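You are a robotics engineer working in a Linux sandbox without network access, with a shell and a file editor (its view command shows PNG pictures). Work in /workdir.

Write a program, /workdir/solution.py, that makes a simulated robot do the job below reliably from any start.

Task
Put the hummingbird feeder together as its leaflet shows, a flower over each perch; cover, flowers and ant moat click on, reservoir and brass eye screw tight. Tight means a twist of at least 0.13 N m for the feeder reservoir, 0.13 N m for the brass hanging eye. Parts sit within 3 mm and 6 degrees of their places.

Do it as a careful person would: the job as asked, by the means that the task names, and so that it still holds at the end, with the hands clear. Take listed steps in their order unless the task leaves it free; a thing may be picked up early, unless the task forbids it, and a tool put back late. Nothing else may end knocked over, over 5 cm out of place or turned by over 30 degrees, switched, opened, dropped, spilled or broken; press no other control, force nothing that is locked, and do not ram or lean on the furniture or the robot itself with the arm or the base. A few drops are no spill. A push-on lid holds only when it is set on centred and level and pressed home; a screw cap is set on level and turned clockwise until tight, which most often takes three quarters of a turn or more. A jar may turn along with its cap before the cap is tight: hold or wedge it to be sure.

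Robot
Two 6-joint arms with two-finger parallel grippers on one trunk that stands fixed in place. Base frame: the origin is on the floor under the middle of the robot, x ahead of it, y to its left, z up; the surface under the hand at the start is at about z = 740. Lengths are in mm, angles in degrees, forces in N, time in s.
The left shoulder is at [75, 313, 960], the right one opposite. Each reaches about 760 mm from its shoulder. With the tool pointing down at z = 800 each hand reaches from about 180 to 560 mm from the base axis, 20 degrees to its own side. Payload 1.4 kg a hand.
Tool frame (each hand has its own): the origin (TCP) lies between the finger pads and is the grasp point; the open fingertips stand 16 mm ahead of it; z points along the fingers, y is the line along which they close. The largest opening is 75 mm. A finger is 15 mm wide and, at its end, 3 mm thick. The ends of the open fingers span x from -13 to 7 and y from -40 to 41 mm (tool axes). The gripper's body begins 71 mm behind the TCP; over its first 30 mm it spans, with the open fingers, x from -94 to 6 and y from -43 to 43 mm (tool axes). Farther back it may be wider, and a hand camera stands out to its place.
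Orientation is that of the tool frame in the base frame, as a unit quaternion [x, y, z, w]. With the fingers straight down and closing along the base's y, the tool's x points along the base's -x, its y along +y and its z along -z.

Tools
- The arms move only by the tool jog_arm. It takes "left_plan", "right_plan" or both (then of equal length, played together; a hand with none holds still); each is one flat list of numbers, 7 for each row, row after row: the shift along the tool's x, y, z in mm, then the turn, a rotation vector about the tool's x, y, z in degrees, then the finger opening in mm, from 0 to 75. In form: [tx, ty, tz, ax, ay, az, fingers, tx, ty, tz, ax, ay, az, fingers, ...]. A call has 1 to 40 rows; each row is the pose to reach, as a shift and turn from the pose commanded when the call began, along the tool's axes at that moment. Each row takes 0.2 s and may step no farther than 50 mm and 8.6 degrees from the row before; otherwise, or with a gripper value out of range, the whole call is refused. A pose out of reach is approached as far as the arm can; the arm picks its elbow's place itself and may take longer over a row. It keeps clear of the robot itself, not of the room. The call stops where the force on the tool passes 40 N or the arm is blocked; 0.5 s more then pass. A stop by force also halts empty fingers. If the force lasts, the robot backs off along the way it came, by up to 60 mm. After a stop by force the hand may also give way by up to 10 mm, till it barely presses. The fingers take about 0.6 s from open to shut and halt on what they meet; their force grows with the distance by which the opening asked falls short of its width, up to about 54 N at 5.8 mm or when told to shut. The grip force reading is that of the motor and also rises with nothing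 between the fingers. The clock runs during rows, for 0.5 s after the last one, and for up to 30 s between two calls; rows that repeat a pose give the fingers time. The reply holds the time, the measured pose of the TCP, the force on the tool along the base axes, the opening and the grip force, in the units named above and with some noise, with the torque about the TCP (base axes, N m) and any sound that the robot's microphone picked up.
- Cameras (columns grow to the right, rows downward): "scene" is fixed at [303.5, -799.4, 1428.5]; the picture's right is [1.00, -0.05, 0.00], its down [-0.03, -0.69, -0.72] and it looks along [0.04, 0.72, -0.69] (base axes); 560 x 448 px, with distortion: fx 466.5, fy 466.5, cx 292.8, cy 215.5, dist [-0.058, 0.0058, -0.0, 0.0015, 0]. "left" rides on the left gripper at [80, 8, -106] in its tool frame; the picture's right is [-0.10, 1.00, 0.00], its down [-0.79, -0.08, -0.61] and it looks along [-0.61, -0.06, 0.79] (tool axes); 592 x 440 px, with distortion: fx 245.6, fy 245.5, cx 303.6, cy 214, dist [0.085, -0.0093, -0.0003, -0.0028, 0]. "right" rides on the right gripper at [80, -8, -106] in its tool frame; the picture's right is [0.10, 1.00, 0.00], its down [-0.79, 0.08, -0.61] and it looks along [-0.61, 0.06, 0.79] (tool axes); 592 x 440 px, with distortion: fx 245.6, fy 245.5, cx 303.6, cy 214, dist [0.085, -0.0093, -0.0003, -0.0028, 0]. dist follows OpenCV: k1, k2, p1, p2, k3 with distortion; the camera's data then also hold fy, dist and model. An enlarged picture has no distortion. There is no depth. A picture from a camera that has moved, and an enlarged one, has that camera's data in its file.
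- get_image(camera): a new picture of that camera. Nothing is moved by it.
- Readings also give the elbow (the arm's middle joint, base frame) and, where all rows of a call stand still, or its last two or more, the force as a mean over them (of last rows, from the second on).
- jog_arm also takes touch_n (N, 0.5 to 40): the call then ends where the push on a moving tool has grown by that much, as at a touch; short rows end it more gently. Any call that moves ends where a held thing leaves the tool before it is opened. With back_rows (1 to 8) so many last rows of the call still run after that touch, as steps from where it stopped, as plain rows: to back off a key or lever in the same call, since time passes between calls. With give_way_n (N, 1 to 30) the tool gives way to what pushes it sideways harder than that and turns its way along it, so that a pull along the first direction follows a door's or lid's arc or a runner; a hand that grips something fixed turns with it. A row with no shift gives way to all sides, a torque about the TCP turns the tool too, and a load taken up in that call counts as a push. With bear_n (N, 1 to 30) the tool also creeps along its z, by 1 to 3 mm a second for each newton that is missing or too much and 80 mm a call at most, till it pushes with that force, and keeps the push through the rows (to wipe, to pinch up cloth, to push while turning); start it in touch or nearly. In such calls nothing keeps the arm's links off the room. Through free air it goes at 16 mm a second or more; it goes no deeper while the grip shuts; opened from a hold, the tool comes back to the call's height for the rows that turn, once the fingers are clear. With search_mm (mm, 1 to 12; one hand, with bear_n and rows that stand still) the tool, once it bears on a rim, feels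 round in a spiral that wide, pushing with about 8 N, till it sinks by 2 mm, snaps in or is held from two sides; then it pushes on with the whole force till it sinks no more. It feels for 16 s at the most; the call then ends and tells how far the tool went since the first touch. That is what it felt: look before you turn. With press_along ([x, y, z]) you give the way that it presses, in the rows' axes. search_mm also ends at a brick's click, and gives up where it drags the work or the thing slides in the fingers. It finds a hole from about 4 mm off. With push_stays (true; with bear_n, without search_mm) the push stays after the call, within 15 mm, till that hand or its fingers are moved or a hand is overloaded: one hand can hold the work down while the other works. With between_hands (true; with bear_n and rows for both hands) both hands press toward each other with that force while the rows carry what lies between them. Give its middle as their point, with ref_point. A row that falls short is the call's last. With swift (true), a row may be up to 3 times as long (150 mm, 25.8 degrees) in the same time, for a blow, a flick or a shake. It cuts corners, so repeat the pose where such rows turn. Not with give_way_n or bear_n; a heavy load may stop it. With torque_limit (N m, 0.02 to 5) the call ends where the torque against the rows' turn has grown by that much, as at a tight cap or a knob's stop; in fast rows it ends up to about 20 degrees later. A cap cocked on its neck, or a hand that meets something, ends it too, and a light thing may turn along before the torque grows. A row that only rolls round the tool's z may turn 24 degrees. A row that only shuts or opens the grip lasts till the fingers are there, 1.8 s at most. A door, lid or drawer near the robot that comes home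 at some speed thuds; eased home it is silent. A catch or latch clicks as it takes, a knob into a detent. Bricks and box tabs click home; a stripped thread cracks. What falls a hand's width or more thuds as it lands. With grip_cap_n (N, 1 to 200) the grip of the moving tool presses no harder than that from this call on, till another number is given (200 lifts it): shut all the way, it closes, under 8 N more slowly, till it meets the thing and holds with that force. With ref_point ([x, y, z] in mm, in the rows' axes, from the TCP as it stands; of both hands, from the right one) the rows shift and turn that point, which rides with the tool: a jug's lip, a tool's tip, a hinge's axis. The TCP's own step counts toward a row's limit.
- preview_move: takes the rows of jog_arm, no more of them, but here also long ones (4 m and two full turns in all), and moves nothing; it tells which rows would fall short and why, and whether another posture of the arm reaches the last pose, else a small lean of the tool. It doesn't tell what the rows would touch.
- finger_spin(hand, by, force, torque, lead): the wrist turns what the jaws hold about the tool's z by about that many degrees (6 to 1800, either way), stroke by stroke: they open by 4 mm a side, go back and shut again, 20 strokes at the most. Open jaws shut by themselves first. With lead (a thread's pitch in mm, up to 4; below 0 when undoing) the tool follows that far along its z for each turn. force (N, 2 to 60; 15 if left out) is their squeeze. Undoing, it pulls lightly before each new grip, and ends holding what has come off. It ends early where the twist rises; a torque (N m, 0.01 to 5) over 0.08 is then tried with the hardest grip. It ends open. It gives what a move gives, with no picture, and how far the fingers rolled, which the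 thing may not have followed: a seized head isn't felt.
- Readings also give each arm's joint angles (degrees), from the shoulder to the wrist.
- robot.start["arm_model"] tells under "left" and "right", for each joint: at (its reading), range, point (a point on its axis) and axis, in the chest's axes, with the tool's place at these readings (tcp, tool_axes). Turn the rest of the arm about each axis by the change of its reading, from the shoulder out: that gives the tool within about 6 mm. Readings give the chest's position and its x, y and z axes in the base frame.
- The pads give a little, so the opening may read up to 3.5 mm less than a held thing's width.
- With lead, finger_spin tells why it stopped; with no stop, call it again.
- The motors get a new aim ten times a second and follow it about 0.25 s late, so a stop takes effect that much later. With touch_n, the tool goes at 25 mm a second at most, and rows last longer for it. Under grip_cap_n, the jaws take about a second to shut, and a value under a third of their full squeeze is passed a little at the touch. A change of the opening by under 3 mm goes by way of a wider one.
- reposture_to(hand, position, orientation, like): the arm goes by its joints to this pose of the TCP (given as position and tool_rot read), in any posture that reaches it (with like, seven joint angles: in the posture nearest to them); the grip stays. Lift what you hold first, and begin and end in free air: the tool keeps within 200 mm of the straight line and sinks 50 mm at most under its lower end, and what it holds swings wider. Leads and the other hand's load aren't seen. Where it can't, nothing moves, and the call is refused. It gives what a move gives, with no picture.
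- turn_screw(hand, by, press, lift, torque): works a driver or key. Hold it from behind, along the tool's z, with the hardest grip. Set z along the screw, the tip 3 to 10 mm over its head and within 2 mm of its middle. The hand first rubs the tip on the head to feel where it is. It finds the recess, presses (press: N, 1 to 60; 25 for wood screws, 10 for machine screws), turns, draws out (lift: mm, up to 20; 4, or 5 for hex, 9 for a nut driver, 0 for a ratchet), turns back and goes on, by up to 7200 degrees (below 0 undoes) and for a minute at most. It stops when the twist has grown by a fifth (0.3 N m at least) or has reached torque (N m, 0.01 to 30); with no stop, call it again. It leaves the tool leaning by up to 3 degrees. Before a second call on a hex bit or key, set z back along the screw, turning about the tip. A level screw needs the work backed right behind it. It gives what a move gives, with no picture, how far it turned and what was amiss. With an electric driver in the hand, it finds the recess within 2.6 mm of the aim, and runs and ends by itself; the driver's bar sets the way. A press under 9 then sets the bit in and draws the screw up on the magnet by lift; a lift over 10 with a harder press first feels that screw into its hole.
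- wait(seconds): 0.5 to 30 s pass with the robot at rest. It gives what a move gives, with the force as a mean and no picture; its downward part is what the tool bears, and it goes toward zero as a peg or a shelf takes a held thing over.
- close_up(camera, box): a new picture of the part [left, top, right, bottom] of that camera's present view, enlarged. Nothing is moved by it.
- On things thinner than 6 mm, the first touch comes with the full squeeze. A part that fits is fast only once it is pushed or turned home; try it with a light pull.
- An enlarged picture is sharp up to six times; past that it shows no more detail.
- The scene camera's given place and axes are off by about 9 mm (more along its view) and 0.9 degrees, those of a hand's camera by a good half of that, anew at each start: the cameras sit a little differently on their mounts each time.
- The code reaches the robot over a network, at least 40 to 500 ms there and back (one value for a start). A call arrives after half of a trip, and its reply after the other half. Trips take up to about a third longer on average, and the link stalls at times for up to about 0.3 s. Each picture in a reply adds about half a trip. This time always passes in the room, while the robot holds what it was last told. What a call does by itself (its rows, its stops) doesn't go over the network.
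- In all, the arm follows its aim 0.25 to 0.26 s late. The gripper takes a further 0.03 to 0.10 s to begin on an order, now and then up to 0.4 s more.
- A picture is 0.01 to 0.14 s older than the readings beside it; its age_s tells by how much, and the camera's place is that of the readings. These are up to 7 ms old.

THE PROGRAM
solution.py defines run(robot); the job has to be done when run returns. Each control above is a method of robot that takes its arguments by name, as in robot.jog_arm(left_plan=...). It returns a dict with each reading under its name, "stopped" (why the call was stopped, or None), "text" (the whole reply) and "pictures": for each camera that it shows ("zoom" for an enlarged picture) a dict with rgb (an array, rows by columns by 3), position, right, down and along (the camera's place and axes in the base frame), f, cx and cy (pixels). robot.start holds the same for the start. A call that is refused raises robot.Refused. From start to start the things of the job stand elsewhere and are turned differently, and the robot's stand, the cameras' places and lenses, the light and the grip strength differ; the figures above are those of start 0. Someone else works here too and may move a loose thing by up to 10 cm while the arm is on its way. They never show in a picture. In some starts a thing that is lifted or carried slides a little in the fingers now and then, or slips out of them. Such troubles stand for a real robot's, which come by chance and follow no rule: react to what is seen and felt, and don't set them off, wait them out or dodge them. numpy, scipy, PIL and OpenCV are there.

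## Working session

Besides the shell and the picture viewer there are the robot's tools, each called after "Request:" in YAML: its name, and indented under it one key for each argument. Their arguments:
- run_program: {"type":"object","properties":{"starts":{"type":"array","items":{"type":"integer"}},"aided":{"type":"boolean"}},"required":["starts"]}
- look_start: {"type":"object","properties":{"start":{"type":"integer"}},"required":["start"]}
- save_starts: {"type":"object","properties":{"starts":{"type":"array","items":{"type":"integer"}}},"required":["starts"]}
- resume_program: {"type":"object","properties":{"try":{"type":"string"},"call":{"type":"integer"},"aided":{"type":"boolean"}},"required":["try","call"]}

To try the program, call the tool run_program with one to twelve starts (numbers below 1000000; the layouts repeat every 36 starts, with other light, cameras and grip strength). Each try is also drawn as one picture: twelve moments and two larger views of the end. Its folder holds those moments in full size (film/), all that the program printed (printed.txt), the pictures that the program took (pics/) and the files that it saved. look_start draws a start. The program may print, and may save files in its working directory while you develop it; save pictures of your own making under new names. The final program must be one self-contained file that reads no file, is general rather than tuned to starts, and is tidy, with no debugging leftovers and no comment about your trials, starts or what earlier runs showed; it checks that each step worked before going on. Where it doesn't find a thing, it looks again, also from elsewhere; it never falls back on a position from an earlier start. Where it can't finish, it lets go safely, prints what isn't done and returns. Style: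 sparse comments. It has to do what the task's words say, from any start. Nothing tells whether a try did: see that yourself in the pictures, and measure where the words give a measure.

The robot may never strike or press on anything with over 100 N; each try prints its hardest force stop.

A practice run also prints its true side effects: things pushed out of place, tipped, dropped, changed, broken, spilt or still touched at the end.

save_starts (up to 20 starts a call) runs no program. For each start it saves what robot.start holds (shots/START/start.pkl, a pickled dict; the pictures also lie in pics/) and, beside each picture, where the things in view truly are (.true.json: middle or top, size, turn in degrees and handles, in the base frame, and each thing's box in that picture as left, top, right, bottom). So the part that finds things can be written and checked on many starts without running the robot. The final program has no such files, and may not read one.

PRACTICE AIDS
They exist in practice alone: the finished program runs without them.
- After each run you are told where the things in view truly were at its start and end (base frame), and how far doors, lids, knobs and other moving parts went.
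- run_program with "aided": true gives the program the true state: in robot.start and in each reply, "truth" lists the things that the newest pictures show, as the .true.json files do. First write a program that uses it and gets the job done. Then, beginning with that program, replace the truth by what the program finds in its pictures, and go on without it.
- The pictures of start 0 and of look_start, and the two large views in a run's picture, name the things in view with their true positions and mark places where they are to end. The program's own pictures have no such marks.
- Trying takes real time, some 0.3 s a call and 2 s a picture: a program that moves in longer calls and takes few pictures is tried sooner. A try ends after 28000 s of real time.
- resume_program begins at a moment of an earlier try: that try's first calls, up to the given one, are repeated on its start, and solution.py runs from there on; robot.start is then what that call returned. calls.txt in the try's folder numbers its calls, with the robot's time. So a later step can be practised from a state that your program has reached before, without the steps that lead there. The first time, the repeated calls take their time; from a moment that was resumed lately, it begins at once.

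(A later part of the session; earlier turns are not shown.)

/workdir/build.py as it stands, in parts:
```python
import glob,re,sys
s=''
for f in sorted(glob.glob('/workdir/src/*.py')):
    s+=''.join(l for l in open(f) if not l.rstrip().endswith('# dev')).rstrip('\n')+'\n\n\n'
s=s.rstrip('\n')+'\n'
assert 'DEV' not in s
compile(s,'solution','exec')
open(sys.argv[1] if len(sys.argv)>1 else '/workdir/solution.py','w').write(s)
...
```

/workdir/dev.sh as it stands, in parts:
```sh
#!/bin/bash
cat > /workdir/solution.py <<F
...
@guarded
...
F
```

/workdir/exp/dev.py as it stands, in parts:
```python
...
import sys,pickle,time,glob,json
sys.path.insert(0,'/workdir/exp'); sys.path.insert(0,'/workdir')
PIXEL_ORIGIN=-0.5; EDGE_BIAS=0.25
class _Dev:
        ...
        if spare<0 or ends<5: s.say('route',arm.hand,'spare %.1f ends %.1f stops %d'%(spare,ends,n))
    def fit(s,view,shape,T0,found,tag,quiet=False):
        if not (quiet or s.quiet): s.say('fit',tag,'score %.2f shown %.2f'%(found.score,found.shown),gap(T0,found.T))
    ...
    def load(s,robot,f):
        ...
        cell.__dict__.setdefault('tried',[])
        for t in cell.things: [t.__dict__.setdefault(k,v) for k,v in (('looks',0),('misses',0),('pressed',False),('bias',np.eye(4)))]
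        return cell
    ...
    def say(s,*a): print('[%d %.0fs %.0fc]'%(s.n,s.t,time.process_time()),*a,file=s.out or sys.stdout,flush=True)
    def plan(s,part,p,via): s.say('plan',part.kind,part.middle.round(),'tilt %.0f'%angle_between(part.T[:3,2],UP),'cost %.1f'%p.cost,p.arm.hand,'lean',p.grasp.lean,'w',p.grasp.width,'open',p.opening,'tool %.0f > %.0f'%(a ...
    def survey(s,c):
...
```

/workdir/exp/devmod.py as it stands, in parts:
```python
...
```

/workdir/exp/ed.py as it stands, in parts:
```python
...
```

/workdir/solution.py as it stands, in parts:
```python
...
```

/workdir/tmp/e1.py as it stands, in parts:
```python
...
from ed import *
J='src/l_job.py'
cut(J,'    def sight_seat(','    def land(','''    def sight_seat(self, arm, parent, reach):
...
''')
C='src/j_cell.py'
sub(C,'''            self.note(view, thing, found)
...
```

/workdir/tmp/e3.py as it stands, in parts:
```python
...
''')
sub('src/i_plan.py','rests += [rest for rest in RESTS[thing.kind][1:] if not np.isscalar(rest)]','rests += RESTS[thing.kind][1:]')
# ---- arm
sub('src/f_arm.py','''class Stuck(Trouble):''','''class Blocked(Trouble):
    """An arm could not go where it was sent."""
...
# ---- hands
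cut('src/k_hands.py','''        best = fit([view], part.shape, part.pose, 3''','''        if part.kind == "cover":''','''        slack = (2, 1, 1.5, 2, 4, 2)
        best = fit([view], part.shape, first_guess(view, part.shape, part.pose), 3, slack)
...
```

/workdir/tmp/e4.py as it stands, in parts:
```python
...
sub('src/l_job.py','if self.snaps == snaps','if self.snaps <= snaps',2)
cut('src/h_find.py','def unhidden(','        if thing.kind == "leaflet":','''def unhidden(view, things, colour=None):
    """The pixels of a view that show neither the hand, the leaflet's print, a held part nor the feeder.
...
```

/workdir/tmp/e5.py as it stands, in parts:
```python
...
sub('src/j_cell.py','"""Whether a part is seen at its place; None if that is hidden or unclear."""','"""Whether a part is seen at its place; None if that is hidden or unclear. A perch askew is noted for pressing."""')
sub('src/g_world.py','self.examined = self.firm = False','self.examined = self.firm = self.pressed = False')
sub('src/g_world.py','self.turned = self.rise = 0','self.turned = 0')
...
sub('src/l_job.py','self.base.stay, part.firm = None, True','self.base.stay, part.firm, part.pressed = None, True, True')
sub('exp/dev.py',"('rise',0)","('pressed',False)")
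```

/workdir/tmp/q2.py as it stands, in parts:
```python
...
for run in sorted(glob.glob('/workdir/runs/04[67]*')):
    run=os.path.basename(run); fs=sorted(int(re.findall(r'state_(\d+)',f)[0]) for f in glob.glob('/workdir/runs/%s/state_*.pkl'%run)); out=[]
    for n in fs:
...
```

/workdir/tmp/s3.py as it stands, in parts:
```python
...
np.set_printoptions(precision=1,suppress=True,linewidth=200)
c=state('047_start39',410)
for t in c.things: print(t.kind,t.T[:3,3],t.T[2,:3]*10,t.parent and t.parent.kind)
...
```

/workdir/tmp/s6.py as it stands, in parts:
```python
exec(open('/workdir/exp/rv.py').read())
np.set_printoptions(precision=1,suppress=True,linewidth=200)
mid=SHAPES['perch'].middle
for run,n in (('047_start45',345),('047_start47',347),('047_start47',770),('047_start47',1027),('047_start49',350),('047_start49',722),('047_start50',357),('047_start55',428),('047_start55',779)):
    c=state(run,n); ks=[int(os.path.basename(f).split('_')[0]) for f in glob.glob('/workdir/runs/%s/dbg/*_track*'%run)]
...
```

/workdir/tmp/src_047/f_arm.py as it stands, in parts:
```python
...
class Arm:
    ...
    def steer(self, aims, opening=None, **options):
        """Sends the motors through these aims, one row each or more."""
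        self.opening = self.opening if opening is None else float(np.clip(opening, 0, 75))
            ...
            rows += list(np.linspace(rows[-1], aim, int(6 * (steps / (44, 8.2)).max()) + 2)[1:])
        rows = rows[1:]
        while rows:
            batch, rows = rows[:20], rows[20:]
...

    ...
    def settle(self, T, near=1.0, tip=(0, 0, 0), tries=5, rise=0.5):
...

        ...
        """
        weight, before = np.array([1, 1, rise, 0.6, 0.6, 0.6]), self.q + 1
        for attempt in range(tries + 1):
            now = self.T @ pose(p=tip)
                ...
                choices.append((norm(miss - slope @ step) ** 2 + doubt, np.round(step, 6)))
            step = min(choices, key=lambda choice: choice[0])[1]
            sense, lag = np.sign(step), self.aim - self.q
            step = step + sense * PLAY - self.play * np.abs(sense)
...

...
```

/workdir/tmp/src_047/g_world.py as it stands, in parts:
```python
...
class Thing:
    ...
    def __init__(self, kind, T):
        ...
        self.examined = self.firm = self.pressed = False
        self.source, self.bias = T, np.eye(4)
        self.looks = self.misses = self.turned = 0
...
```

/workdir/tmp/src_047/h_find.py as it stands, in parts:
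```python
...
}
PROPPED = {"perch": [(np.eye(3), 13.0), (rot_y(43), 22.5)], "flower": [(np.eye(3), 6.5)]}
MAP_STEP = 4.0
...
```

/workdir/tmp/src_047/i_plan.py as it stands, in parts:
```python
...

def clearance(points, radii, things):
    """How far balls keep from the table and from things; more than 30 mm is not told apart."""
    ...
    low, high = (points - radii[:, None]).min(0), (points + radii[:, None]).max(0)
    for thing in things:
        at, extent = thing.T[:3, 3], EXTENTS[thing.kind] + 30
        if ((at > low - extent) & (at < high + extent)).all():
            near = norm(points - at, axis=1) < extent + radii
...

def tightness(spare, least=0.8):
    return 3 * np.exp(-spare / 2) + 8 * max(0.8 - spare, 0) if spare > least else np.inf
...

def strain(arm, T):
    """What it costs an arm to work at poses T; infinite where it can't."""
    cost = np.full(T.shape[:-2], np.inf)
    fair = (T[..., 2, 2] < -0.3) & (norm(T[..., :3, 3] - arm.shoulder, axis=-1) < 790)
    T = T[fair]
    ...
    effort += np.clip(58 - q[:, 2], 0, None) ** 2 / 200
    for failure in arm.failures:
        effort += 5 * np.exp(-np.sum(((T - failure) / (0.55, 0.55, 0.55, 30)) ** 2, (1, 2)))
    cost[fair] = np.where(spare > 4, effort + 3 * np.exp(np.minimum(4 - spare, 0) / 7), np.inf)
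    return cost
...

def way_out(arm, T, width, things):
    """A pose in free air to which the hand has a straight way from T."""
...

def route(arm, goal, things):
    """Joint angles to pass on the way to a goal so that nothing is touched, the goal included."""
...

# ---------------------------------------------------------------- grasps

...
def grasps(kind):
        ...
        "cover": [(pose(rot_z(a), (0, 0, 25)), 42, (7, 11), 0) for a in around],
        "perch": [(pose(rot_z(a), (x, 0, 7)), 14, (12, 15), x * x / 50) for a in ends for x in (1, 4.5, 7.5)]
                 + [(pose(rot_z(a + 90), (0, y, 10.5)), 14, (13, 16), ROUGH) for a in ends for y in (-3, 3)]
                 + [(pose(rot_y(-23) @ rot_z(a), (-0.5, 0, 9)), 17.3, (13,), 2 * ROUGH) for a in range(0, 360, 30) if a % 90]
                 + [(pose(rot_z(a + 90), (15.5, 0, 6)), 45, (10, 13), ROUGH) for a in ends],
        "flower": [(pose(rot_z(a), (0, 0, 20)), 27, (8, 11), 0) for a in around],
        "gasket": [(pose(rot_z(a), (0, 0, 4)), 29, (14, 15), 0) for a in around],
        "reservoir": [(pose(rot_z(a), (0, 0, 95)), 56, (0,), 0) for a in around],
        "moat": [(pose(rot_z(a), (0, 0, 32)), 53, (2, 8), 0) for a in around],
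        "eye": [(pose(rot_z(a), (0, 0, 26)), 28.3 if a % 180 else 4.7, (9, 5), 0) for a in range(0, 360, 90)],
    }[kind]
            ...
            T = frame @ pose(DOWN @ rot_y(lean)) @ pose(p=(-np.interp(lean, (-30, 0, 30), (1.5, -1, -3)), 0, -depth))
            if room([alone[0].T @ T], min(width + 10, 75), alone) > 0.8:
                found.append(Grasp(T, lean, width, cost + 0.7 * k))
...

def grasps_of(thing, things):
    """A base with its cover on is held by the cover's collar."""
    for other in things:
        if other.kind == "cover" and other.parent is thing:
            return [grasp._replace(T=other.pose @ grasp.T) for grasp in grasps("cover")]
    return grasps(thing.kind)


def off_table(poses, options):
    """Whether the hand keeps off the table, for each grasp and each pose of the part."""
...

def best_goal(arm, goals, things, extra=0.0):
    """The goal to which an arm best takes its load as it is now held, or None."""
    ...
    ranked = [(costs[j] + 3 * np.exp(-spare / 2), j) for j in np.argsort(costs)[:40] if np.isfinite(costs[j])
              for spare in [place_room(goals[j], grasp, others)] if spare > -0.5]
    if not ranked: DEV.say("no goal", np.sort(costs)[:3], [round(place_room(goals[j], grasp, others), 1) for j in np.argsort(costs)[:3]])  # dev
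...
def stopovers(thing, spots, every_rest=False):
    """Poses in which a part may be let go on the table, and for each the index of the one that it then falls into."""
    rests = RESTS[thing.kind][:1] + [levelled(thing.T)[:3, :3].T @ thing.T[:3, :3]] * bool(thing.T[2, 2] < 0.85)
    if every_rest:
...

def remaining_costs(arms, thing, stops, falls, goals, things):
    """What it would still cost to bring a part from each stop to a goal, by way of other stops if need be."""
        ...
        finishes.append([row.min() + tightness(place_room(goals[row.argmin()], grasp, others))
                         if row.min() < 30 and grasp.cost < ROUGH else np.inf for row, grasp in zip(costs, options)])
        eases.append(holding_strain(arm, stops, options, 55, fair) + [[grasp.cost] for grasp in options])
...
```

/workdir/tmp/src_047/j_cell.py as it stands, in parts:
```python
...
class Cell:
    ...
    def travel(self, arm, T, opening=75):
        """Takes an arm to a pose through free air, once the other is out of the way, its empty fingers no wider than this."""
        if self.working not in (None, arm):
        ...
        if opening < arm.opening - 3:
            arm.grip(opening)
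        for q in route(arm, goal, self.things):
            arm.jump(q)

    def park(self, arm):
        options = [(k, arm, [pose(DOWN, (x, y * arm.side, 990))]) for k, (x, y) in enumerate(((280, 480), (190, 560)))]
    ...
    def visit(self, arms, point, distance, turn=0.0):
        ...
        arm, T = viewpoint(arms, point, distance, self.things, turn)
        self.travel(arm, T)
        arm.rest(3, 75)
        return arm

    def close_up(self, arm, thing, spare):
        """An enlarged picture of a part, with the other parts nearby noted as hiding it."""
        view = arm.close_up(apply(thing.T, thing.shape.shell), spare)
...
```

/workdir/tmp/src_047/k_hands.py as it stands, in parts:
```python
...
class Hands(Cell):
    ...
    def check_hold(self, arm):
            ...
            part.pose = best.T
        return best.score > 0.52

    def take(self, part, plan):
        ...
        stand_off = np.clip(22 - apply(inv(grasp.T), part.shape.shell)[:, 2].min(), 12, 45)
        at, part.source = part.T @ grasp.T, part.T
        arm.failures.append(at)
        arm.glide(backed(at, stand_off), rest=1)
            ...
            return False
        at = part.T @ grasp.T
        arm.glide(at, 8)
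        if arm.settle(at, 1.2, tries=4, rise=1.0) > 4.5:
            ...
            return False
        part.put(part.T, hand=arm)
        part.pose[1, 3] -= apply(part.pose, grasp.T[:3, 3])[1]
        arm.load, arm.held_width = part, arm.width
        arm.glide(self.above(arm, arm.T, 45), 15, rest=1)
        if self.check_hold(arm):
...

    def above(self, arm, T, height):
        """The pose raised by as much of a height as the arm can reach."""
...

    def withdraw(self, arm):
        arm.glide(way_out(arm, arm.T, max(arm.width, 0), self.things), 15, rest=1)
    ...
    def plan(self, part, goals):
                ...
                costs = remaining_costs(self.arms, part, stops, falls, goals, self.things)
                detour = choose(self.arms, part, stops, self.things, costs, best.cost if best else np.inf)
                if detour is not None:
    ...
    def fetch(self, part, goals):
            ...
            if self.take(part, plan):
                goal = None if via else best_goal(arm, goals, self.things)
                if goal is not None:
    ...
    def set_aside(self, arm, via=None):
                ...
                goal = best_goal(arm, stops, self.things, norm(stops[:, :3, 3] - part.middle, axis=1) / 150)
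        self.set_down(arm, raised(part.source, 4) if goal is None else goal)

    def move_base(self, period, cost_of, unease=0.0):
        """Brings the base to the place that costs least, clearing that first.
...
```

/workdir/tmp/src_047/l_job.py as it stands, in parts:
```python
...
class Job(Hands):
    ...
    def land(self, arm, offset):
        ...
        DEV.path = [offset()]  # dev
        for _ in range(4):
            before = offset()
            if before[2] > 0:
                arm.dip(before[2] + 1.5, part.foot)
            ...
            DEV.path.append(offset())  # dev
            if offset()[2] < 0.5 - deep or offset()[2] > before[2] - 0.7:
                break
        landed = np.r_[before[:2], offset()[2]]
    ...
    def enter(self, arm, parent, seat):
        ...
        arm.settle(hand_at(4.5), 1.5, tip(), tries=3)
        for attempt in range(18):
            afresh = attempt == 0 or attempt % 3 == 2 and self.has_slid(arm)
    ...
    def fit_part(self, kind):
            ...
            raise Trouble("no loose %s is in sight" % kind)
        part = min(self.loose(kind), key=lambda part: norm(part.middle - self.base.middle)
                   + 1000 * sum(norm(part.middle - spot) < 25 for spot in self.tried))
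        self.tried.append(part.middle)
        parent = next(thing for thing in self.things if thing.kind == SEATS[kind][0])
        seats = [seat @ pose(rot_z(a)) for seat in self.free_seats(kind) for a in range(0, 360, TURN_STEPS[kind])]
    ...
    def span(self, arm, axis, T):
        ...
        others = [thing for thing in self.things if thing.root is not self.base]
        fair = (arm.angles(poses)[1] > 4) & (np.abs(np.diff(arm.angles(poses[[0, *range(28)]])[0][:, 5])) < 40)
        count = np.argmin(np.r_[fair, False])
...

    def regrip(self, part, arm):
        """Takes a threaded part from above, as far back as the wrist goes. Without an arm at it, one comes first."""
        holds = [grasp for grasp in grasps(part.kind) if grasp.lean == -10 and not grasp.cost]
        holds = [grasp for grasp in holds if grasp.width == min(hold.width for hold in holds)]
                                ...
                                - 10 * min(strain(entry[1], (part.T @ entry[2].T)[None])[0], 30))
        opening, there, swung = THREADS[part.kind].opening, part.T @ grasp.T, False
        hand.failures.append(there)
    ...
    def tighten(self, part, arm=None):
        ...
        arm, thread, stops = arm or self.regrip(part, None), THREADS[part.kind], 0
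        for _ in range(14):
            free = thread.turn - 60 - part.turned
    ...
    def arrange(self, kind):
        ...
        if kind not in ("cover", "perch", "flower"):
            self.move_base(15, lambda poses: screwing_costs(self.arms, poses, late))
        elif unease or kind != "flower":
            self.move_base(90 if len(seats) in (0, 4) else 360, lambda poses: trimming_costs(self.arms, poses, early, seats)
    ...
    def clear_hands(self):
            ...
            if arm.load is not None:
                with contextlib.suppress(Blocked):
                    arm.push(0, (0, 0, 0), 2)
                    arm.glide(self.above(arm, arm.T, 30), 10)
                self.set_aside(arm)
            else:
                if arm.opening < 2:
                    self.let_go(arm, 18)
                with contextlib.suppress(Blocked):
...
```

```bash
cd /workdir; cat > tmp/e48.py <<'E'
import sys; sys.path.insert(0,'/workdir/exp')
from ed import *
cut('src/i_plan.py','def clearance(','def tightness(','''def clearances(points, radii, things):
    """How far each ball keeps from the table and from things; more than 30 mm is not told apart."""
    radii = np.broadcast_to(radii, points.shape[:-1])
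    least = np.minimum(points[..., 2] - radii - TABLE, 30)
    low, high = (points - radii[..., None]).min((0, 1)), (points + radii[..., None]).max((0, 1))
    for thing in things:
        at, extent = thing.T[:3, 3], EXTENTS[thing.kind] + 30
        if ((at > low - extent) & (at < high + extent)).all():
            near = norm(points - at, axis=-1) < extent + radii
            least[near] = np.minimum(least[near], thing.distance(points[near]) - radii[near])
    return least


def room(poses, width, things):
    balls = hand_balls(round(width))
    return clearances(carried(np.array(poses), balls[:, :3]), balls[:, 3], things).min()


''')
cut('src/i_plan.py','def route(','# ---------------------------------------------------------------- grasps','''def lifted(arm, q, step):
    """Joint angles with the tool moved upward by a step, drawn in or tipped back as far as that takes."""
    T = arm.tool(q)
    inward = unit((arm.shoulder - T[:3, 3]) * (1, 1, 0))
    higher, spare = arm.angles(np.array([shifted(T, step + inward * back) for back in range(0, 120, 15)]))
    return higher[np.argmax(spare > 4)] if spare.max() > 4 else q - np.eye(6)[1] * step[2] / 6


def route(arm, goal, things):
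    """Joint angles to pass on the way to a goal so that nothing is touched, the goal included.

    A swinging arm strays from its path, so the room that it is to keep grows with the distance from both ends.
    """
    balls = hand_balls(round(max(arm.opening, arm.width)))[::-1]
    for thing in things:
        if thing.root is arm.load:
            shell = apply(inv(arm.T) @ thing.T, thing.shape.shell[::len(thing.shape.shell) // 50 + 1])
            balls = np.vstack([balls, np.pad(shell, ((0, 0), (0, 1)))])
    things, radii = [thing for thing in things if thing.root is not arm.load], np.r_[balls[:, 3], [52] * 4]

    def centres(q):
        T, _, places = forward(arm.hand, q + arm.errors[:6])
        shares = np.linspace(0, 1, 4)[:, None]
        forearm = apply(arm.stand, places[:, 2:3] * shares + places[:, 3:4] * (1 - shares))
        return np.concatenate([carried(arm.stand @ T, balls[:, :3]), forearm], 1)

    def vias(q, points):
        nearest = min(things, key=lambda thing: (thing.distance(points) - radii).min())
        away = unit((points.mean(0) - nearest.T[:3, 3]) * (1, 1, 0))
        return [(0, q)] + [(100 + rise + aside, lifted(arm, q, UP * rise + away * aside))
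                           for rise, aside in ((45, 0), (100, 0), (170, 0), (260, 0), (45, 50), (130, 70))]

    @functools.lru_cache(None)
    def leg(i, j):
        """What the lack of room between two stops costs, and the least room there."""
        a, b = stops[i][1], stops[j][1]
        points = centres(np.linspace(a, b, int(np.abs(b - a)[:4].max() / 2.5 + np.abs(b - a).max() / 10) + 2))
        need = np.minimum((at_ends[:, None] - 3 + norm(points - ends[:, None], axis=-1) / 5).min(0), 35)
        spare = clearances(points, radii + 5, things) + 5
        return np.sum(np.maximum(need - spare, 0).max(1) ** 2 + 200 * np.maximum(-spare.min(1), 0)), spare.min()

    ends = centres(np.array([arm.q, goal]))
    at_ends = clearances(ends, radii, things)
    stops, best = vias(arm.q, ends[0]) + vias(goal, ends[1]), (np.inf, 0, [])
    for toll, i, j in sorted((stops[i][0] + stops[j][0], i, j) for i in range(7) for j in range(7, 14)):
        if toll < best[0]:
            way = list(dict.fromkeys((0, i, j, 7)))
            costs, spares = zip(*map(leg, way, way[1:]))
            best = min(best, (toll + sum(costs), min(spares), way[1:]))
    DEV.route(arm, best, at_ends.min())  # dev
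    if best[1] < min(at_ends.min(), 0) - 3:
        arm.failures.append(arm.tool(goal))
        raise Blocked("the %s arm has no free way" % arm.hand)
    return [stops[k][1] for k in best[2]]


''')
sub('src/i_plan.py','[::-1]\n    for thing in things:\n        if thing.root is arm.load','\n    for thing in things:\n        if thing.root is arm.load')
cut('exp/dev.py','    def route(','    def fit(','''    def route(s,arm,best,ends):
        if best[0]>1500 or best[1]<5: s.say('route',arm.hand,'cost %.0f spare %.1f ends %.1f'%(best[0],best[1],ends),best[2])
''')
sub('exp/dev.py',"('bias',np.eye(4)))","('bias',np.eye(4)),('sources',[]))")
# grasps
sub('src/i_plan.py','''14, (12, 15), x * x / 50) for a in ends for x in (1, 4.5, 7.5)]''','''14, (12, 15), (x - 3) ** 2 / 25) for a in ends for x in (2.5, 5, 7.5)]''')
sub('src/i_plan.py','''45, (10, 13), ROUGH) for a in ends],''','''45, (10, 13), ROUGH) for a in ends]
                 + [(pose(rot_x(-9 * y) @ rot_z(a), (35, y, 5.8)), 6, (12,), 2 * ROUGH) for a in around[::3] for y in (-10, 10)],''')
sub('src/i_plan.py','''(9, 5), 0) for a in range(0, 360, 90)],''','''(9, 5, 14), 0) for a in range(0, 360, 90)]
               + [(pose(rot_z(a + 90), (0, 0, 6)), 17.7, (13,), ROUGH - 0.1) for a in ends],''')
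sub('src/i_plan.py','''            if room([alone[0].T @ T], min(width + 10, 75), alone) > 0.8:''','''            if (cost < 2 * ROUGH or width > 6 or abs(lean) < 61) and room([alone[0].T @ T], min(width + 10, 75), alone) > 0.8:''')
cut('src/i_plan.py','def grasps_of(','def off_table(','''def grasps_of(thing, things):
    """A base is held by the topmost large part on it."""
    tops = [part for kind in ("cover", "reservoir", "moat") for part in things if part.kind == kind and part.root is thing]
    top = (tops or [thing])[-1]
    return grasps(top.kind) if top is thing else [grasp._replace(T=inv(thing.T) @ top.T @ grasp.T) for grasp in grasps(top.kind)]


''')
sub('src/i_plan.py','def best_goal(arm, goals, things, extra=0.0):','def best_goal(arm, goals, things, extra=0.0, need=-0.5):')
sub('src/i_plan.py','others)] if spare > -0.5]','others)] if spare > need]')
sub('src/k_hands.py','best_goal(arm, goals, self.things)','best_goal(arm, goals, self.things, need=0.8 if part.kind == "perch" else -0.5)')
# history
sub('src/g_world.py','self.source, self.bias = T, np.eye(4)','self.sources, self.bias = [], np.eye(4)')
sub('src/k_hands.py','''        at, part.source = part.T @ grasp.T, part.T
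''','''        at = part.T @ grasp.T
''')
sub('src/k_hands.py','''        part.put(part.T, hand=arm)
''','''        part.sources.append(part.T)
        part.put(part.T, hand=arm)
''')
sub('src/k_hands.py','raised(part.source, 4)','raised(part.sources[-1], 4)')
sub('src/k_hands.py','''                detour = choose(''','''                costs += sum(6 * nearness(stops[falls], T) for T in part.sources + [part.T])
                detour = choose(''')
sub('src/i_plan.py','''    for failure in arm.failures:
        effort += 5 * np.exp(-np.sum(((T - failure) / (0.55, 0.55, 0.55, 30)) ** 2, (1, 2)))
''','''    effort += sum(5 * nearness(T, failure) for failure in arm.failures)
''')
sub('src/i_plan.py','def strain(arm, T):','''def nearness(poses, T):
    return np.exp(-np.sum(((poses - T) / (0.55, 0.55, 0.55, 30)) ** 2, (1, 2)))


def strain(arm, T):''')
sub('src/k_hands.py','''        return best.score > 0.52
''','''        return best.score > 0.52 or part is self.base and best.shown < 0.1
''')
sub('src/k_hands.py','''    def move_base(''','''    def make_room(self, part, spare):
        """Sets aside the part that lies nearest to another, if that is within spare. The tall reservoir needs more room."""
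        shell = apply(part.T, part.shape.shell)
        gaps = {other: other.distance(shell).min() - 14 * (other.kind == "reservoir")
                for other in self.loose(*ORDER) if other is not part}
        if min(gaps.values(), default=spare) < spare:
            other = min(gaps, key=gaps.get)
            DEV.say("make room", other.kind, gaps[other])  # dev
            self.set_down(*self.fetch(other, self.stops(other, taboo=[part.T])[0]))

    def move_base(''')
sub('src/l_job.py','''        part = min(self.loose(kind), key=lambda part: norm(part.middle - self.base.middle)
                   + 1000 * sum(norm(part.middle - spot) < 25 for spot in self.tried))
        self.tried.append(part.middle)
''','''        tries = {part: sum(norm(part.middle - spot) < 25 for spot in self.tried) for part in self.loose(kind)}
        part = min(tries, key=lambda part: norm(part.middle - self.base.middle) + 1000 * tries[part])
        self.tried.append(part.middle)
        self.make_room(part, 35 if tries[part] % 2 else -3)
''')
# travel
sub('src/j_cell.py','''once the other is out of the way, its empty fingers no wider than this."""''','''once the other is out of the way; empty fingers are to open this wide."""''')
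sub('src/j_cell.py','''            arm.grip(opening)
        for q in route(''','''            arm.grip(opening)
        elif arm.load is None and room([T], arm.opening, self.things) < min(room([T], opening, self.things), 14) - 2:
            self.travel(arm, above(arm, T, 70), arm.opening)
            arm.grip(opening)
        for q in route(''')
cut('src/k_hands.py','    def above(','    def withdraw(','')
sub('src/i_plan.py','def way_out(','''def above(arm, T, height):
    """The pose raised by as much of a height as the arm can reach."""
    poses = np.array([raised(T, by) for by in np.linspace(height, 0, 9)])
    return poses[np.argmax(arm.angles(poses)[1] > 3)]


def way_out(''')
sub('src/k_hands.py','self.above(','above(',0); sub('src/l_job.py','self.above(','above(',0)
sub('src/j_cell.py','''                    self.travel(arm, T)
                    arm.rest(2, 75)
                    if arm.mount is arm.given_mount:
                        find_mount(arm)
                    views.append(arm.picture())
''','''                    with contextlib.suppress(Blocked):
                        self.travel(arm, T)
                        arm.rest(2, 75)
                        if arm.mount is arm.given_mount:
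                            find_mount(arm)
                        views.append(arm.picture())
''')
# arm
sub('src/f_arm.py','''        """Sends the motors through these aims, one row each or more."""''','''        """Sends the motors through these aims, one row each or more. A stretched arm gets longer to come to rest."""''')
sub('src/f_arm.py','''        rows = rows[1:]
''','''        rows = rows[1:] + rows[-1:] * (3 if rows[-1][2] < 55 else 0)
''')
sub('src/f_arm.py','''        weight, before = np.array([1, 1, rise, 0.6, 0.6, 0.6]), self.q + 1
''','''        weight, before, least = np.array([1, 1, rise, 0.6, 0.6, 0.6]), self.q + 1, np.inf
''')
sub('src/f_arm.py','''            step = min(choices, key=lambda choice: choice[0])[1]
''','''            step = min(choices, key=lambda choice: choice[0])[1] * (0.5 if norm(miss) > least + 2 else 1)
            least = min(least, norm(miss))
''')
# land
sub('src/l_job.py','''        for _ in range(4):
            before = offset()
''','''        stalls = 0
        for _ in range(5):
            before = offset()
''')
sub('src/l_job.py','''            if offset()[2] < 0.5 - deep or offset()[2] > before[2] - 0.7:
''','''            stalls = (stalls + 1 + (arm.force[2] > 2.5)) * (offset()[2] > before[2] - 0.7)
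            if offset()[2] < 0.5 - deep or stalls > 1:
''')
sub('src/l_job.py','for attempt in range(18):','for attempt in range(11):')
# arrange
sub('src/l_job.py','''            self.move_base(15, lambda poses: screwing_costs(self.arms, poses, late))
''','''            if unease > 1 or not self.fitted("reservoir"):
                self.move_base(15, lambda poses: screwing_costs(self.arms, poses, late), unease * bool(self.fitted("reservoir")))
''')
# regrip
cut('src/l_job.py','        holds = [grasp for grasp in grasps(part.kind) if grasp.lean == -10','        opening, there, swung','''        span, hand, grasp = self.turning_hold(part, arm)
''')
sub('src/l_job.py','''    def regrip(self, part, arm):''','''    def turning_hold(self, part, arm):
        """The hold from above that lets a hand, rather this one, turn a threaded part farthest: span, arm and grasp."""
        width, spans = min(grasp.width for grasp in grasps(part.kind)), []
        for leans in ((-10,), (-20, 0), (-30, 10)):
            if max([span for span, _, _ in spans], default=0) < 50:
                spans += [(self.span(hand, part.T, part.T @ grasp.T), hand, grasp) for hand in self.arms
                          for grasp in grasps(part.kind) if grasp.lean in leans and grasp.width == width and not grasp.cost]
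        spans = [entry for entry in spans if entry[0] >= 20]
        if not spans:
            raise Stuck("no hand can turn the %s here" % part.kind)
        return max(spans, key=lambda entry: entry[0] + 100 * (entry[1] is arm)
                   - 10 * min(strain(entry[1], (part.T @ entry[2].T)[None])[0], 30))

    def regrip(self, part, arm):''')
sub('src/l_job.py','fair = (arm.angles(poses)[1] > 4) & (','fair = (arm.angles(poses)[1] > 3) & (')
sub('src/l_job.py','for _ in range(14):','for _ in range(24):')
E
python3 tmp/e48.py && cat > tmp/t1.py <<'E'
exec(open('/workdir/exp/rv.py').read())
np.set_printoptions(precision=1,suppress=True,linewidth=200)
c=state('047_start44',99999); eye=c.fitted('eye')[0]; rnd=np.random.default_rng(0)
c.things=[t for t in c.things if t.root is c.base or t.kind=='robot']
for a in c.arms: a.failures=[]
for r in (230,260,290,320,350,380,410,440,470):
    out=[]
    for trial in range(3):
        for a in c.arms: a.errors=rnd.normal(size=18)*ERROR_SPREAD*(trial>0)
        sp=[]
        for yaw in range(0,180,12):
            c.base.put(pose(rot_z(yaw),(60+r,300,740)))
            try: s,h,g=c.turning_hold(eye,None); sp.append(s)
            except Stuck: sp.append(0)
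        out.append('%d/%d'%(min(sp),np.mean(sp)))
    print(r,out)
E
python3 tmp/t1.py
```

```text
230 ['50/102', '50/101', '60/108']
260 ['60/142', '60/140', '60/140']
290 ['60/141', '60/142', '60/142']
320 ['60/140', '50/132', '60/140']
350 ['60/140', '50/138', '50/132']
380 ['60/140', '50/122', '60/139']
410 ['50/122', '50/124', '20/97']
440 ['0/68', '0/60', '0/66']
470 ['0/52', '0/45', '0/42']
```

```bash
cd /workdir; cat > tmp/t2.py <<'E'
exec(open('/workdir/exp/rv.py').read())
np.set_printoptions(precision=1,suppress=True,linewidth=200)
DEV.route=lambda arm,best,ends: print('  route',arm.hand,'cost %.0f spare %.1f ends %.1f'%(best[0],best[1],ends),best[2])
def go(run,n,hand,a,b,w):
    c=state(run,n); arm=[x for x in c.arms if x.hand==hand][0]; arm.q=np.array(a,float); arm.opening=arm.width=w; arm.load=None
    t=time.time()
    try: qs=route(arm,np.array(b,float),c.things); print(run,[arm.tool(q)[:3,3] for q in qs],'%.2fs'%(time.time()-t))
    except Blocked as e: print(e)
go('047_start53',439,'left',[30.7,75.1,28.5,50.4,73.8,-25.5],[25,25.9,111.4,38.9,94.3,24.3],13)
go('047_start54',811,'left',[49.7,35.4,95.7,50.,99.2,-60.],[31.3,24,75,82,99.4,95.3],0)
go('047_start49',1138,'left',[30.5,66.7,54.4,6.4,88.9,.2],[-10.3,36.4,107.2,26.9,41.8,-78.],24)
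# tours around a finished feeder
for run in ('047_start47','047_start41','047_start55'):
    c=state(run,99999); print(run,c.base.T[:3,3])
    for arm in c.arms:
        arm.opening=arm.width=75; arm.q=arm.angles(pose(DOWN,(280,480*arm.side,990)))[0]
        for x,y,lean in SURVEY:
            T=pose(rot_y(-lean)@DOWN,(x,y*arm.side,980))
            if room([T],75,c.things)>20 and arm.angles(T)[1]>2:
                try: arm.q=route(arm,arm.angles(T)[0],c.things)[-1]
                except Blocked as e: print(e)
E
python3 tmp/t2.py; cat > tmp/t3.py <<'E'
exec(open('/workdir/exp/rv.py').read())
np.set_printoptions(precision=1,suppress=True,linewidth=200)
def sim(c,part,kind):
    parent=next(t for t in c.things if t.kind==SEATS[kind][0])
    seats=[s@pose(rot_z(a)) for s in c.free_seats(kind) for a in range(0,360,TURN_STEPS[kind])]
    for _ in range(5):
        t=time.time()
        try: p,via=c.plan(part,parent.T@np.array(seats))
        except Stuck as e: print(e); return
        print('   %.1fs'%(time.time()-t))
        if not via: return
        T=p.goal; part.sources.append(part.T)
        if part.kind=='perch' and T[2,2]>.8: T=shifted(resting('perch',RESTS['perch'][0],heading(T[:,0])),np.r_[apply(T,part.shape.middle)[:2],0])
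        part.put(T)
print(len(grasps('perch')),len(grasps('eye')))
c=state('047_start39',410); sim(c,c.loose('perch')[0],'perch')
c=state('047_start45',552); sim(c,min(c.loose('perch'),key=lambda t:t.T[2,2]),'perch')
c=state('047_start53',1124); sim(c,c.loose('eye')[0],'eye')
E
python3 tmp/t3.py
```

```text
  route left cost 145 spare 34.6 ends 30.0 [8, 7]
047_start53 [array([353.7, 154.5, 862.2]), array([353. , 154.8, 816.1])] 0.08s
  route left cost 195 spare 13.7 ends 13.7 [5, 7]
047_start54 [array([318.9,  20. , 874.5]), array([379.3,  87.6, 977.1])] 0.10s
  route left cost 252 spare 13.8 ends 13.8 [2, 7]
047_start49 [array([639.3, -35. , 905.4]), array([469.1, 277.9, 795.2])] 0.14s
047_start47 [323.  183.5 739.9]
  route left cost 0 spare 35.0 ends 30.0 [7]
  route left cost 0 spare 35.0 ends 30.0 [7]
  route left cost 0 spare 35.0 ends 30.0 [7]
  route left cost 0 spare 35.0 ends 30.0 [7]
  route left cost 200 spare 29.6 ends 29.6 [9, 7]
  route right cost 0 spare 35.0 ends 30.0 [7]
  route right cost 0 spare 35.0 ends 30.0 [7]
  route right cost 0 spare 35.0 ends 30.0 [7]
  route right cost 0 spare 35.0 ends 30.0 [7]
  route right cost 0 spare 35.0 ends 30.0 [7]
047_start41 [383.9 156.2 739.9]
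  route left cost 0 spare 35.0 ends 30.0 [7]
  route left cost 0 spare 35.0 ends 30.0 [7]
  route left cost 0 spare 35.0 ends 30.0 [7]
  route left cost 0 spare 35.0 ends 30.0 [7]
  route left cost 163 spare 31.6 ends 30.0 [8, 7]
  route right cost 0 spare 35.0 ends 30.0 [7]
  route right cost 0 spare 35.0 ends 30.0 [7]
  route right cost 0 spare 35.0 ends 30.0 [7]
  route right cost 0 spare 35.0 ends 30.0 [7]
  route right cost 0 spare 35.0 ends 30.0 [7]
047_start55 [329.2  55.1 739.9]
  route left cost 0 spare 35.0 ends 30.0 [7]
  route left cost 0 spare 35.0 ends 30.0 [7]
  route left cost 0 spare 35.0 ends 30.0 [7]
  route left cost 0 spare 35.0 ends 30.0 [7]
  route left cost 0 spare 35.0 ends 30.0 [7]
  route right cost 0 spare 35.0 ends 30.0 [7]
  route right cost 0 spare 35.0 ends 30.0 [7]
  route right cost 0 spare 35.0 ends 30.0 [7]
  route right cost 0 spare 35.0 ends 30.0 [7]
  route right cost 0 spare 35.0 ends 30.0 [7]
877 282
[408 0s 6c] plan perch [ 233. -294.  752.] tilt 91 cost 40.6 right lean 0 w 6 open 28 tool 12 > 12 VIA [ 444. -110.]
   4.3s
[408 0s 9c] plan perch [ 440. -125.  751.] tilt 91 cost 26.1 right lean 60 w 14 open 36 tool 33 > 42 VIA [ 484. -320.]
   3.3s
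[408 0s 9c] plan perch [ 500. -320.  747.] tilt 23 cost 7.1 right lean -20 w 14 open 36 tool 3 > 20 
   0.1s
[549 0s 15c] plan perch [ 314. -448.  751.] tilt 90 cost 26.9 right lean -50 w 6 open 28 tool 42 > 44 VIA [ 283. -318.]
   5.6s
[549 0s 15c] plan perch [ 275. -305.  747.] tilt 23 cost 3.8 right lean 0 w 14 open 36 tool 23 > 0 
   0.1s
no way was found to take the eye
```

```bash
cd /workdir; cat > tmp/t4.py <<'E'
exec(open('/workdir/exp/rv.py').read())
np.set_printoptions(precision=1,suppress=True,linewidth=200)
c=state('047_start53',1124); p=c.loose('eye')[0]; print(p.T*[10,10,10,1],lowest(p.shape,p.T),c.base.T[:3,3])
G=grasps('eye'); parent=c.fitted('moat')[0]; goals=parent.T@np.array([SEATS['eye'][1][0]@pose(rot_z(a)) for a in range(0,360,10)])
others=[t for t in c.things if t is not p]
for T in (p.T,shifted(resting('eye',RESTS['eye'][1],30),(450,250,0))):
  p.put(T); fair=off_table(p.T[None],G)[:,0]
  for arm in c.arms[:1]:
    s=holding_strain(arm,p.T[None],G,55,fair[:,None])[:,0]; gs=holding_strain(arm,goals,G,25)
    for i in np.flatnonzero(fair):
        if (p.T@G[i].T)[2,2]<0: print(arm.hand,round(s[i],1),G[i].lean,G[i].width,G[i].cost,np.round(take_room(p,G[i],c.things),1),'tool %.0f'%angle_between((p.T@G[i].T)[:3,2],-UP),'goal %.1f'%gs[i].min(),'room %.1f'%place_room(goals[gs[i].argmin()],G[i],others))
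E
python3 tmp/t4.py
```

```text
[[  2.1   2.1  -9.5 470.6]
 [  9.8  -0.4   2.   16.5]
 [  0.   -9.8  -2.2 751. ]
 [  0.    0.    0.    1. ]] 0.18956371585568377 [445.2 158.6 740.1]
left inf -120 28.3 1.4 [ 2.7 50.3] tool 17 goal inf room 3.8
left inf -110 28.3 1.4 [ 3.1 50.3] tool 7 goal inf room 10.8
left inf -100 28.3 1.4 [ 0.7 37.3] tool 3 goal inf room 15.6
left inf -90 28.3 1.4 [ 0.3 37.3] tool 13 goal inf room 19.0
left 0.4 90 28.3 1.4 [ 1.9 37.3] tool 13 goal inf room 2.3
left 1.1 100 28.3 1.4 [ 3.2 50.3] tool 3 goal inf room -1.5
left inf 110 28.3 1.4 [ 3.  50.3] tool 7 goal inf room -13.7
left inf 120 28.3 1.4 [ 2.4 37.3] tool 17 goal inf room -40.5
left inf 90 28.3 1.4 [-9.8 37.3] tool 14 goal inf room 2.3
left inf 100 28.3 1.4 [-2.1 37.3] tool 4 goal inf room -1.5
left inf 110 28.3 1.4 [-8.4 50.3] tool 6 goal inf room -11.1
left inf 120 28.3 1.4 [-4.8 50.3] tool 16 goal inf room -38.5
left 0.6 -120 28.3 1.4 [-32.5  37.3] tool 16 goal inf room 4.4
left 0.1 -110 28.3 1.4 [-34.4  37.3] tool 6 goal inf room 10.8
left 0.1 -100 28.3 1.4 [-34.8  37.3] tool 4 goal inf room 15.6
left 1.0 -90 28.3 1.4 [-35.3  37.3] tool 14 goal inf room 19.0
```

```bash
cd /workdir; python3 - <<'E'
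import sys; sys.path.insert(0,'/workdir/exp')
from ed import *
sub('src/i_plan.py','fair = (T[..., 2, 2] < -0.3) &','fair = (T[..., 2, 2] < np.where(T[..., 2, 3] > TABLE + 190, 0.25, -0.3)) &')
sub('src/i_plan.py','if row.min() < 30 and grasp.cost < ROUGH','if row.min() < 150 and grasp.cost < ROUGH')
sub('src/i_plan.py','''(9, 5, 14), 0) for a in range(0, 360, 90)]
               + [(pose(rot_z(a + 90), (0, 0, 6)), 17.7, (13,), ROUGH - 0.1) for a in ends],''','''(9, 5, 14), 0) for a in range(0, 360, 90)],''')
E
cat > tmp/t5.py <<'E'
exec(open('/workdir/tmp/t3.py').read().split('print(len(')[0])
import io
c=state('047_start53',1124); sim(c,c.loose('eye')[0],'eye')
def before(kind):
    for n in sorted(int(re.findall(r'state_(\d+)',f)[0]) for f in glob.glob('/workdir/runs/047_start41/state_*.pkl')):
        c=state('047_start41',n)
        if c.undone() and c.undone()[0]==kind: return c
for kind in ('eye','moat','reservoir','flower','perch'):
    for k,rest in enumerate(RESTS[kind]):
        if k==0: continue
        for yaw in (40,200):
            c=before(kind); p=c.loose(kind)[0]; spot=max(free_spots(c.table,p,c.things,[c.base.T]),key=lambda s:-norm(np.subtract(s,(380,200))))
            p.put(shifted(resting(kind,rest,yaw),(*spot,0))); DEV.out=io.StringIO(); so=sys.stdout; sys.stdout=DEV.out
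            sim(c,p,kind); sys.stdout=so; L=DEV.out.getvalue(); DEV.out=None
            print(kind,k,yaw,' | '.join('%s c%s t%s'%m for m in re.findall(r'(tilt \d+) cost (\d+).* tool (\d+ > \d+)',L)),'STUCK' if 'no way' in L else 'LOOP' if 'VIA' in L.strip().split('\n')[-2] else '',flush=True)
E
timeout 550 python3 tmp/t5.py
```

```text
[1123 0s 2c] plan eye [451.  21. 747.] tilt 103 cost 156.8 left lean 100 w 28.3 open 50.3 tool 3 > 3 VIA [395. 335.]
   1.5s
[1123 0s 3c] plan eye [395. 355. 746.] tilt 103 cost 143.9 left lean -90 w 28.3 open 37.3 tool 13 > 90 
   1.2s
eye 1 40 tilt 104 c145 t14 > 90 
eye 1 200 tilt 104 c145 t14 > 90 
eye 2 40 tilt 104 c146 t14 > 90 
eye 2 200 tilt 104 c157 t6 > 6 | tilt 104 c145 t14 > 90 
moat 1 40 tilt 62 c10 t34 > 30 
moat 1 200 tilt 62 c7 t22 > 40 
moat 2 40 tilt 80 c17 t30 > 50 | tilt 0 c0 t0 > 0 
moat 2 200 tilt 80 c15 t33 > 50 
moat 3 40  STUCK
moat 3 200  STUCK
reservoir 1 40 tilt 90 c20 t20 > 70 | tilt 0 c0 t0 > 0 
reservoir 1 200 tilt 90 c22 t25 > 70 | tilt 0 c0 t0 > 0 
flower 1 40  STUCK
flower 1 200  STUCK
flower 2 40 tilt 60 c11 t30 > 30 
flower 2 200 tilt 60 c8 t20 > 40 
flower 3 40 tilt 60 c11 t30 > 30 
flower 3 200 tilt 60 c8 t20 > 40 
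perch 1 40 tilt 172 c50 t12 > 12 | tilt 172 c50 t12 > 12 | tilt 172 c42 t42 > 40 | tilt 90 c39 t30 > 30 | tilt 90 c22 t40 > 50 LOOP
perch 1 200 tilt 172 c48 t2 > 2 | tilt 172 c49 t2 > 2 | tilt 172 c42 t42 > 40 | tilt 90 c39 t30 > 30 | tilt 90 c22 t40 > 50 LOOP
perch 2 40 tilt 90 c39 t30 > 30 | tilt 90 c28 t52 > 43 | tilt 23 c3 t23 > 0 
perch 2 200 tilt 90 c39 t30 > 30 | tilt 90 c39 t30 > 30 | tilt 90 c22 t40 > 50 | tilt 23 c3 t23 > 0 
perch 3 40 tilt 90 c22 t23 > 52 | tilt 23 c3 t23 > 0 
perch 3 200 tilt 90 c36 t2 > 2 | tilt 90 c23 t23 > 52 | tilt 23 c3 t23 > 0 
perch 4 40 tilt 90 c20 t32 > 42 | tilt 23 c2 t23 > 0 
perch 4 200 tilt 90 c21 t23 > 52 | tilt 23 c2 t23 > 0 
```

```bash
cd /workdir; grep -c "slipped" runs/04[3-7]_*/say.txt | grep -v ":0"; ls -d runs/04[3-7]_* | wc -l; python3 - <<'E'
import sys; sys.path.insert(0,'/workdir/exp')
from ed import *
cut('src/i_plan.py','    rests = RESTS[thing.kind][:1] +','def remaining_costs(','''    rests = RESTS[thing.kind][:None if every_rest else 1]
    topples = [(rest, k) for rest, k in TOPPLES.get(thing.kind, ()) if k < len(rests)]
    rests += [levelled(thing.T)[:3, :3].T @ thing.T[:3, :3]] * bool(thing.T[2, 2] < 0.85)
    ways, places = list(zip(rests, itertools.count())) + topples, list(itertools.product(spots, range(0, 360, 30)))
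    poses = [shifted(resting(thing.kind, rest, yaw), (*spot, 0)) for rest, _ in ways for spot, yaw in places]
    return np.reshape(poses, (-1, 4, 4)), np.array([k * len(places) + i for _, k in ways for i in range(len(places))], int)


''')
sub('src/h_find.py','PROPPED = {','''# How a part may be let go so that it falls into one of those rests.
TOPPLES = {"perch": [(rot_x(roll) @ rot_y(pitch), 0) for roll in (-18, 0, 18) for pitch in (0, 23) if roll or not pitch],
           "flower": [(rot_y(108), 2)], "moat": [(rot_y(105), 2)]}
PROPPED = {''')
sub('src/i_plan.py','''27, (8, 11), 0) for a in around],''','''27, (8, 11), 0) for a in around]
                  + [(pose(rot_z(a) @ DOWN, (0, 0, 5)), 9, (13,), ROUGH) for a in around[::2]],''')
sub('src/i_plan.py','''53, (2, 8), 0) for a in around],''','''53, (2, 8), 0) for a in around]
                + [(pose(rot_z(a) @ DOWN, (0, 0, 6)), 32, (12,), ROUGH) for a in around[::2]],''')
E
sed -i "s/for kind in ('eye','moat','reservoir','flower','perch'):/for kind in ('moat','flower','perch'):/; s/if k==0: continue/if k!={'moat':3,'flower':1,'perch':3}[kind]: continue/" tmp/t5.py
sed -i "s/^        part.put(T)/        if part.kind in('flower','moat') and -.4<T[2,2]<-.1: T=shifted(resting(part.kind,RESTS[part.kind][2],heading(T[:,2])),np.r_[apply(T,part.shape.middle)[:2],0])\n        part.put(T)/" tmp/t3.py; timeout 500 python3 tmp/t5.py | tail -6
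```

```text
runs/045_start2/say.txt:1
runs/045_start5/say.txt:1
runs/046_start36/say.txt:1
runs/047_start40/say.txt:1
35
moat 3 40 tilt 162 c34 t2 > 55 | tilt 80 c15 t30 > 50 | tilt 0 c0 t0 > 0 
moat 3 200 tilt 162 c27 t22 > 35 | tilt 80 c11 t40 > 40 
flower 1 40  STUCK
flower 1 200  STUCK
perch 3 40 tilt 90 c22 t23 > 52 | tilt 23 c3 t23 > 0 
perch 3 200 tilt 90 c36 t2 > 2 | tilt 90 c23 t23 > 52 | tilt 23 c3 t23 > 0 
```

```bash
cd /workdir; python3 - <<'E'
import sys; sys.path.insert(0,'/workdir/exp')
from ed import *
sub('src/i_plan.py','(0, 0, 5)), 9, (13,), ROUGH)','(0, 0, 3)), 9, (13.5,), ROUGH)')
sub('src/h_find.py','rot_y(108)','rot_y(112)')
E
sed -i "s/for kind in ('moat','flower','perch'):/for kind in ('flower',):/" tmp/t5.py; timeout 500 python3 tmp/t5.py | tail -2; cat > tmp/t6.py <<'E'
exec(open('/workdir/exp/rv.py').read())
G=[g for g in grasps('flower') if g.width==9]; print(sorted({g.lean for g in G}))
for rest in (rot_x(180),rot_y(112),rot_y(60)):
    T=resting('flower',rest,0); f=off_table(T[None],G)[:,0]
    print(sorted({(g.lean,int(heading(g.T[:,1]))%360) for g,k in zip(G,f) if k and int(round(heading(g.T[:,1])))%180==90}))
E
python3 tmp/t6.py
```

```text
flower 1 40 tilt 180 c23 t30 > 38 | tilt 60 c6 t30 > 30 
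flower 1 200 tilt 180 c27 t20 > 48 | tilt 60 c11 t30 > 30 
[-70, -60, -50, -40, -30, -20, -10, 0, 10, 20, 30, 40, 50]
[(-50, 90), (-50, 270), (-40, 90), (-40, 270), (-30, 90), (-30, 270), (-20, 90), (-20, 270), (-10, 90), (-10, 270), (0, 90), (0, 270), (10, 90), (10, 270), (20, 90), (20, 270), (30, 90), (30, 270), (40, 90), (40, 270)]
[(-70, 270), (-60, 270), (-50, 270), (-40, 270), (-30, 270), (20, 90), (30, 90), (40, 90), (50, 90)]
[]
```

```bash
cd /workdir; sed -n 30,60p tmp/p2.py; (timeout 500 python3 tmp/p2.py 3 9 5 8 17 > tmp/o1.txt 2>&1 &  timeout 500 python3 tmp/p2.py 0 4 10 14 18 > tmp/o2.txt 2>&1; wait); grep -v "^\[" tmp/o1.txt tmp/o2.txt | cut -c1-200 | tail -20
```

```text
        u=thing_of(t); k=u.kind
        if k=='perch' and t['tilt']>60: u.put(shifted(resting(k,RESTS[k][5],t['yaw']),np.r_[t['centre'][:2],0]))
        elif k=='perch' and t['tilt']<10: u.put(raised(shifted(resting(k,np.eye(3),t['yaw']),np.r_[t['centre'][:2],0]),t['centre'][2]-753))
        if k=='flower' and t['tilt']>40: b=[thing_of(x) for x in layout(n) if x['name']=='drying board'][0]; m=np.array(t['centre'],float); g=[b.distance(m+d)-b.distance(m-d) for d in np.eye(3)]; u.put(shifted(resting(k,RESTS[k][2],heading(g)),np.r_[t['centre'][:2],0]))
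        if k=='base': c.base.put(u.T)
        else: ts.append(u)
    for k in ORDER:
        if sum(t.kind==k for t in ts)<COUNTS[k]: print('missing',k); ts.append(Thing(k,shifted(resting(k,RESTS[k][0],0),(400+40*ORDER.index(k),560,0))))
    c.things+=ts; c.table=Tb(ts+[c.base]); c.moves=c.worst=0
    return c
if __name__=='__main__':
  for n in map(int,sys.argv[1:]):
    c=make(n); t0=time.process_time(); DEV.out=open('tmp/plan_%d.txt'%n,'w')
    try:
        while c.undone(): c.step()
    except Trouble as e: print(n,'TROUBLE',e)
    print(n,'moves',c.moves,'worst lean %.0f'%c.worst,'cpu %.0f'%(time.process_time()-t0),c.base.T[:2,3],flush=True)
tmp/o1.txt:Traceback (most recent call last):
tmp/o1.txt:  File "/workdir/tmp/p2.py", line 42, in <module>
tmp/o1.txt:    c=make(n); t0=time.process_time(); DEV.out=open('tmp/plan_%d.txt'%n,'w')
tmp/o1.txt:  File "/workdir/tmp/p2.py", line 31, in make
tmp/o1.txt:    if k=='perch' and t['tilt']>60: u.put(shifted(resting(k,RESTS[k][5],t['yaw']),np.r_[t['centre'][:2],0]))
tmp/o1.txt:                                                            ~~~~~~~~^^^
tmp/o1.txt:IndexError: list index out of range
tmp/o2.txt:Traceback (most recent call last):
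tmp/o2.txt:  File "/workdir/tmp/p2.py", line 42, in <module>
tmp/o2.txt:    c=make(n); t0=time.process_time(); DEV.out=open('tmp/plan_%d.txt'%n,'w')
tmp/o2.txt:  File "/workdir/tmp/p2.py", line 31, in make
tmp/o2.txt:    if k=='perch' and t['tilt']>60: u.put(shifted(resting(k,RESTS[k][5],t['yaw']),np.r_[t['centre'][:2],0]))
tmp/o2.txt:                                                            ~~~~~~~~^^^
tmp/o2.txt:IndexError: list index out of range
```

```bash
cd /workdir; sed -i "s/RESTS\[k\]\[5\]/RESTS[k][3]/" tmp/p2.py; (timeout 550 python3 tmp/p2.py 3 9 5 8 17 > tmp/o1.txt 2>&1 &  timeout 550 python3 tmp/p2.py 0 4 10 14 18 > tmp/o2.txt 2>&1; wait); grep -v "^\[" tmp/o1.txt tmp/o2.txt | cut -c1-200 | tail -20; grep -h "make room" tmp/plan_{3,9,5,8,17,0,4,10,14,18}.txt
```

```text
tmp/o1.txt:3 moves 16 worst lean 30 cpu 29 [340.  50.]
tmp/o1.txt:9 moves 18 worst lean 30 cpu 21 [340. 150.]
tmp/o1.txt:5 moves 18 worst lean 30 cpu 27 [365. 150.]
tmp/o1.txt:8 moves 19 worst lean 30 cpu 24 [390. 100.]
tmp/o1.txt:17 moves 22 worst lean 40 cpu 35 [440. 150.]
tmp/o2.txt:0 moves 17 worst lean 30 cpu 17 [365. 125.]
tmp/o2.txt:4 moves 18 worst lean 30 cpu 12 [415. 225.]
tmp/o2.txt:10 moves 16 worst lean 20 cpu 16 [315.   0.]
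tmp/o2.txt:14 moves 17 worst lean 30 cpu 26 [340.  50.]
tmp/o2.txt:18 moves 15 worst lean 30 cpu 15 [392.  95.]
[0 0s 49c] make room reservoir -12.426137260088696
```

```bash
cd /workdir; ./dev.sh 8; python3 build.py tmp/built.py && python3 -m pyflakes tmp/built.py 2>/dev/null | head; python3 -c "
import ast;ast.parse(open('/workdir/tmp/built.py').read())"
```

```text
2621 lines; longest 130
```

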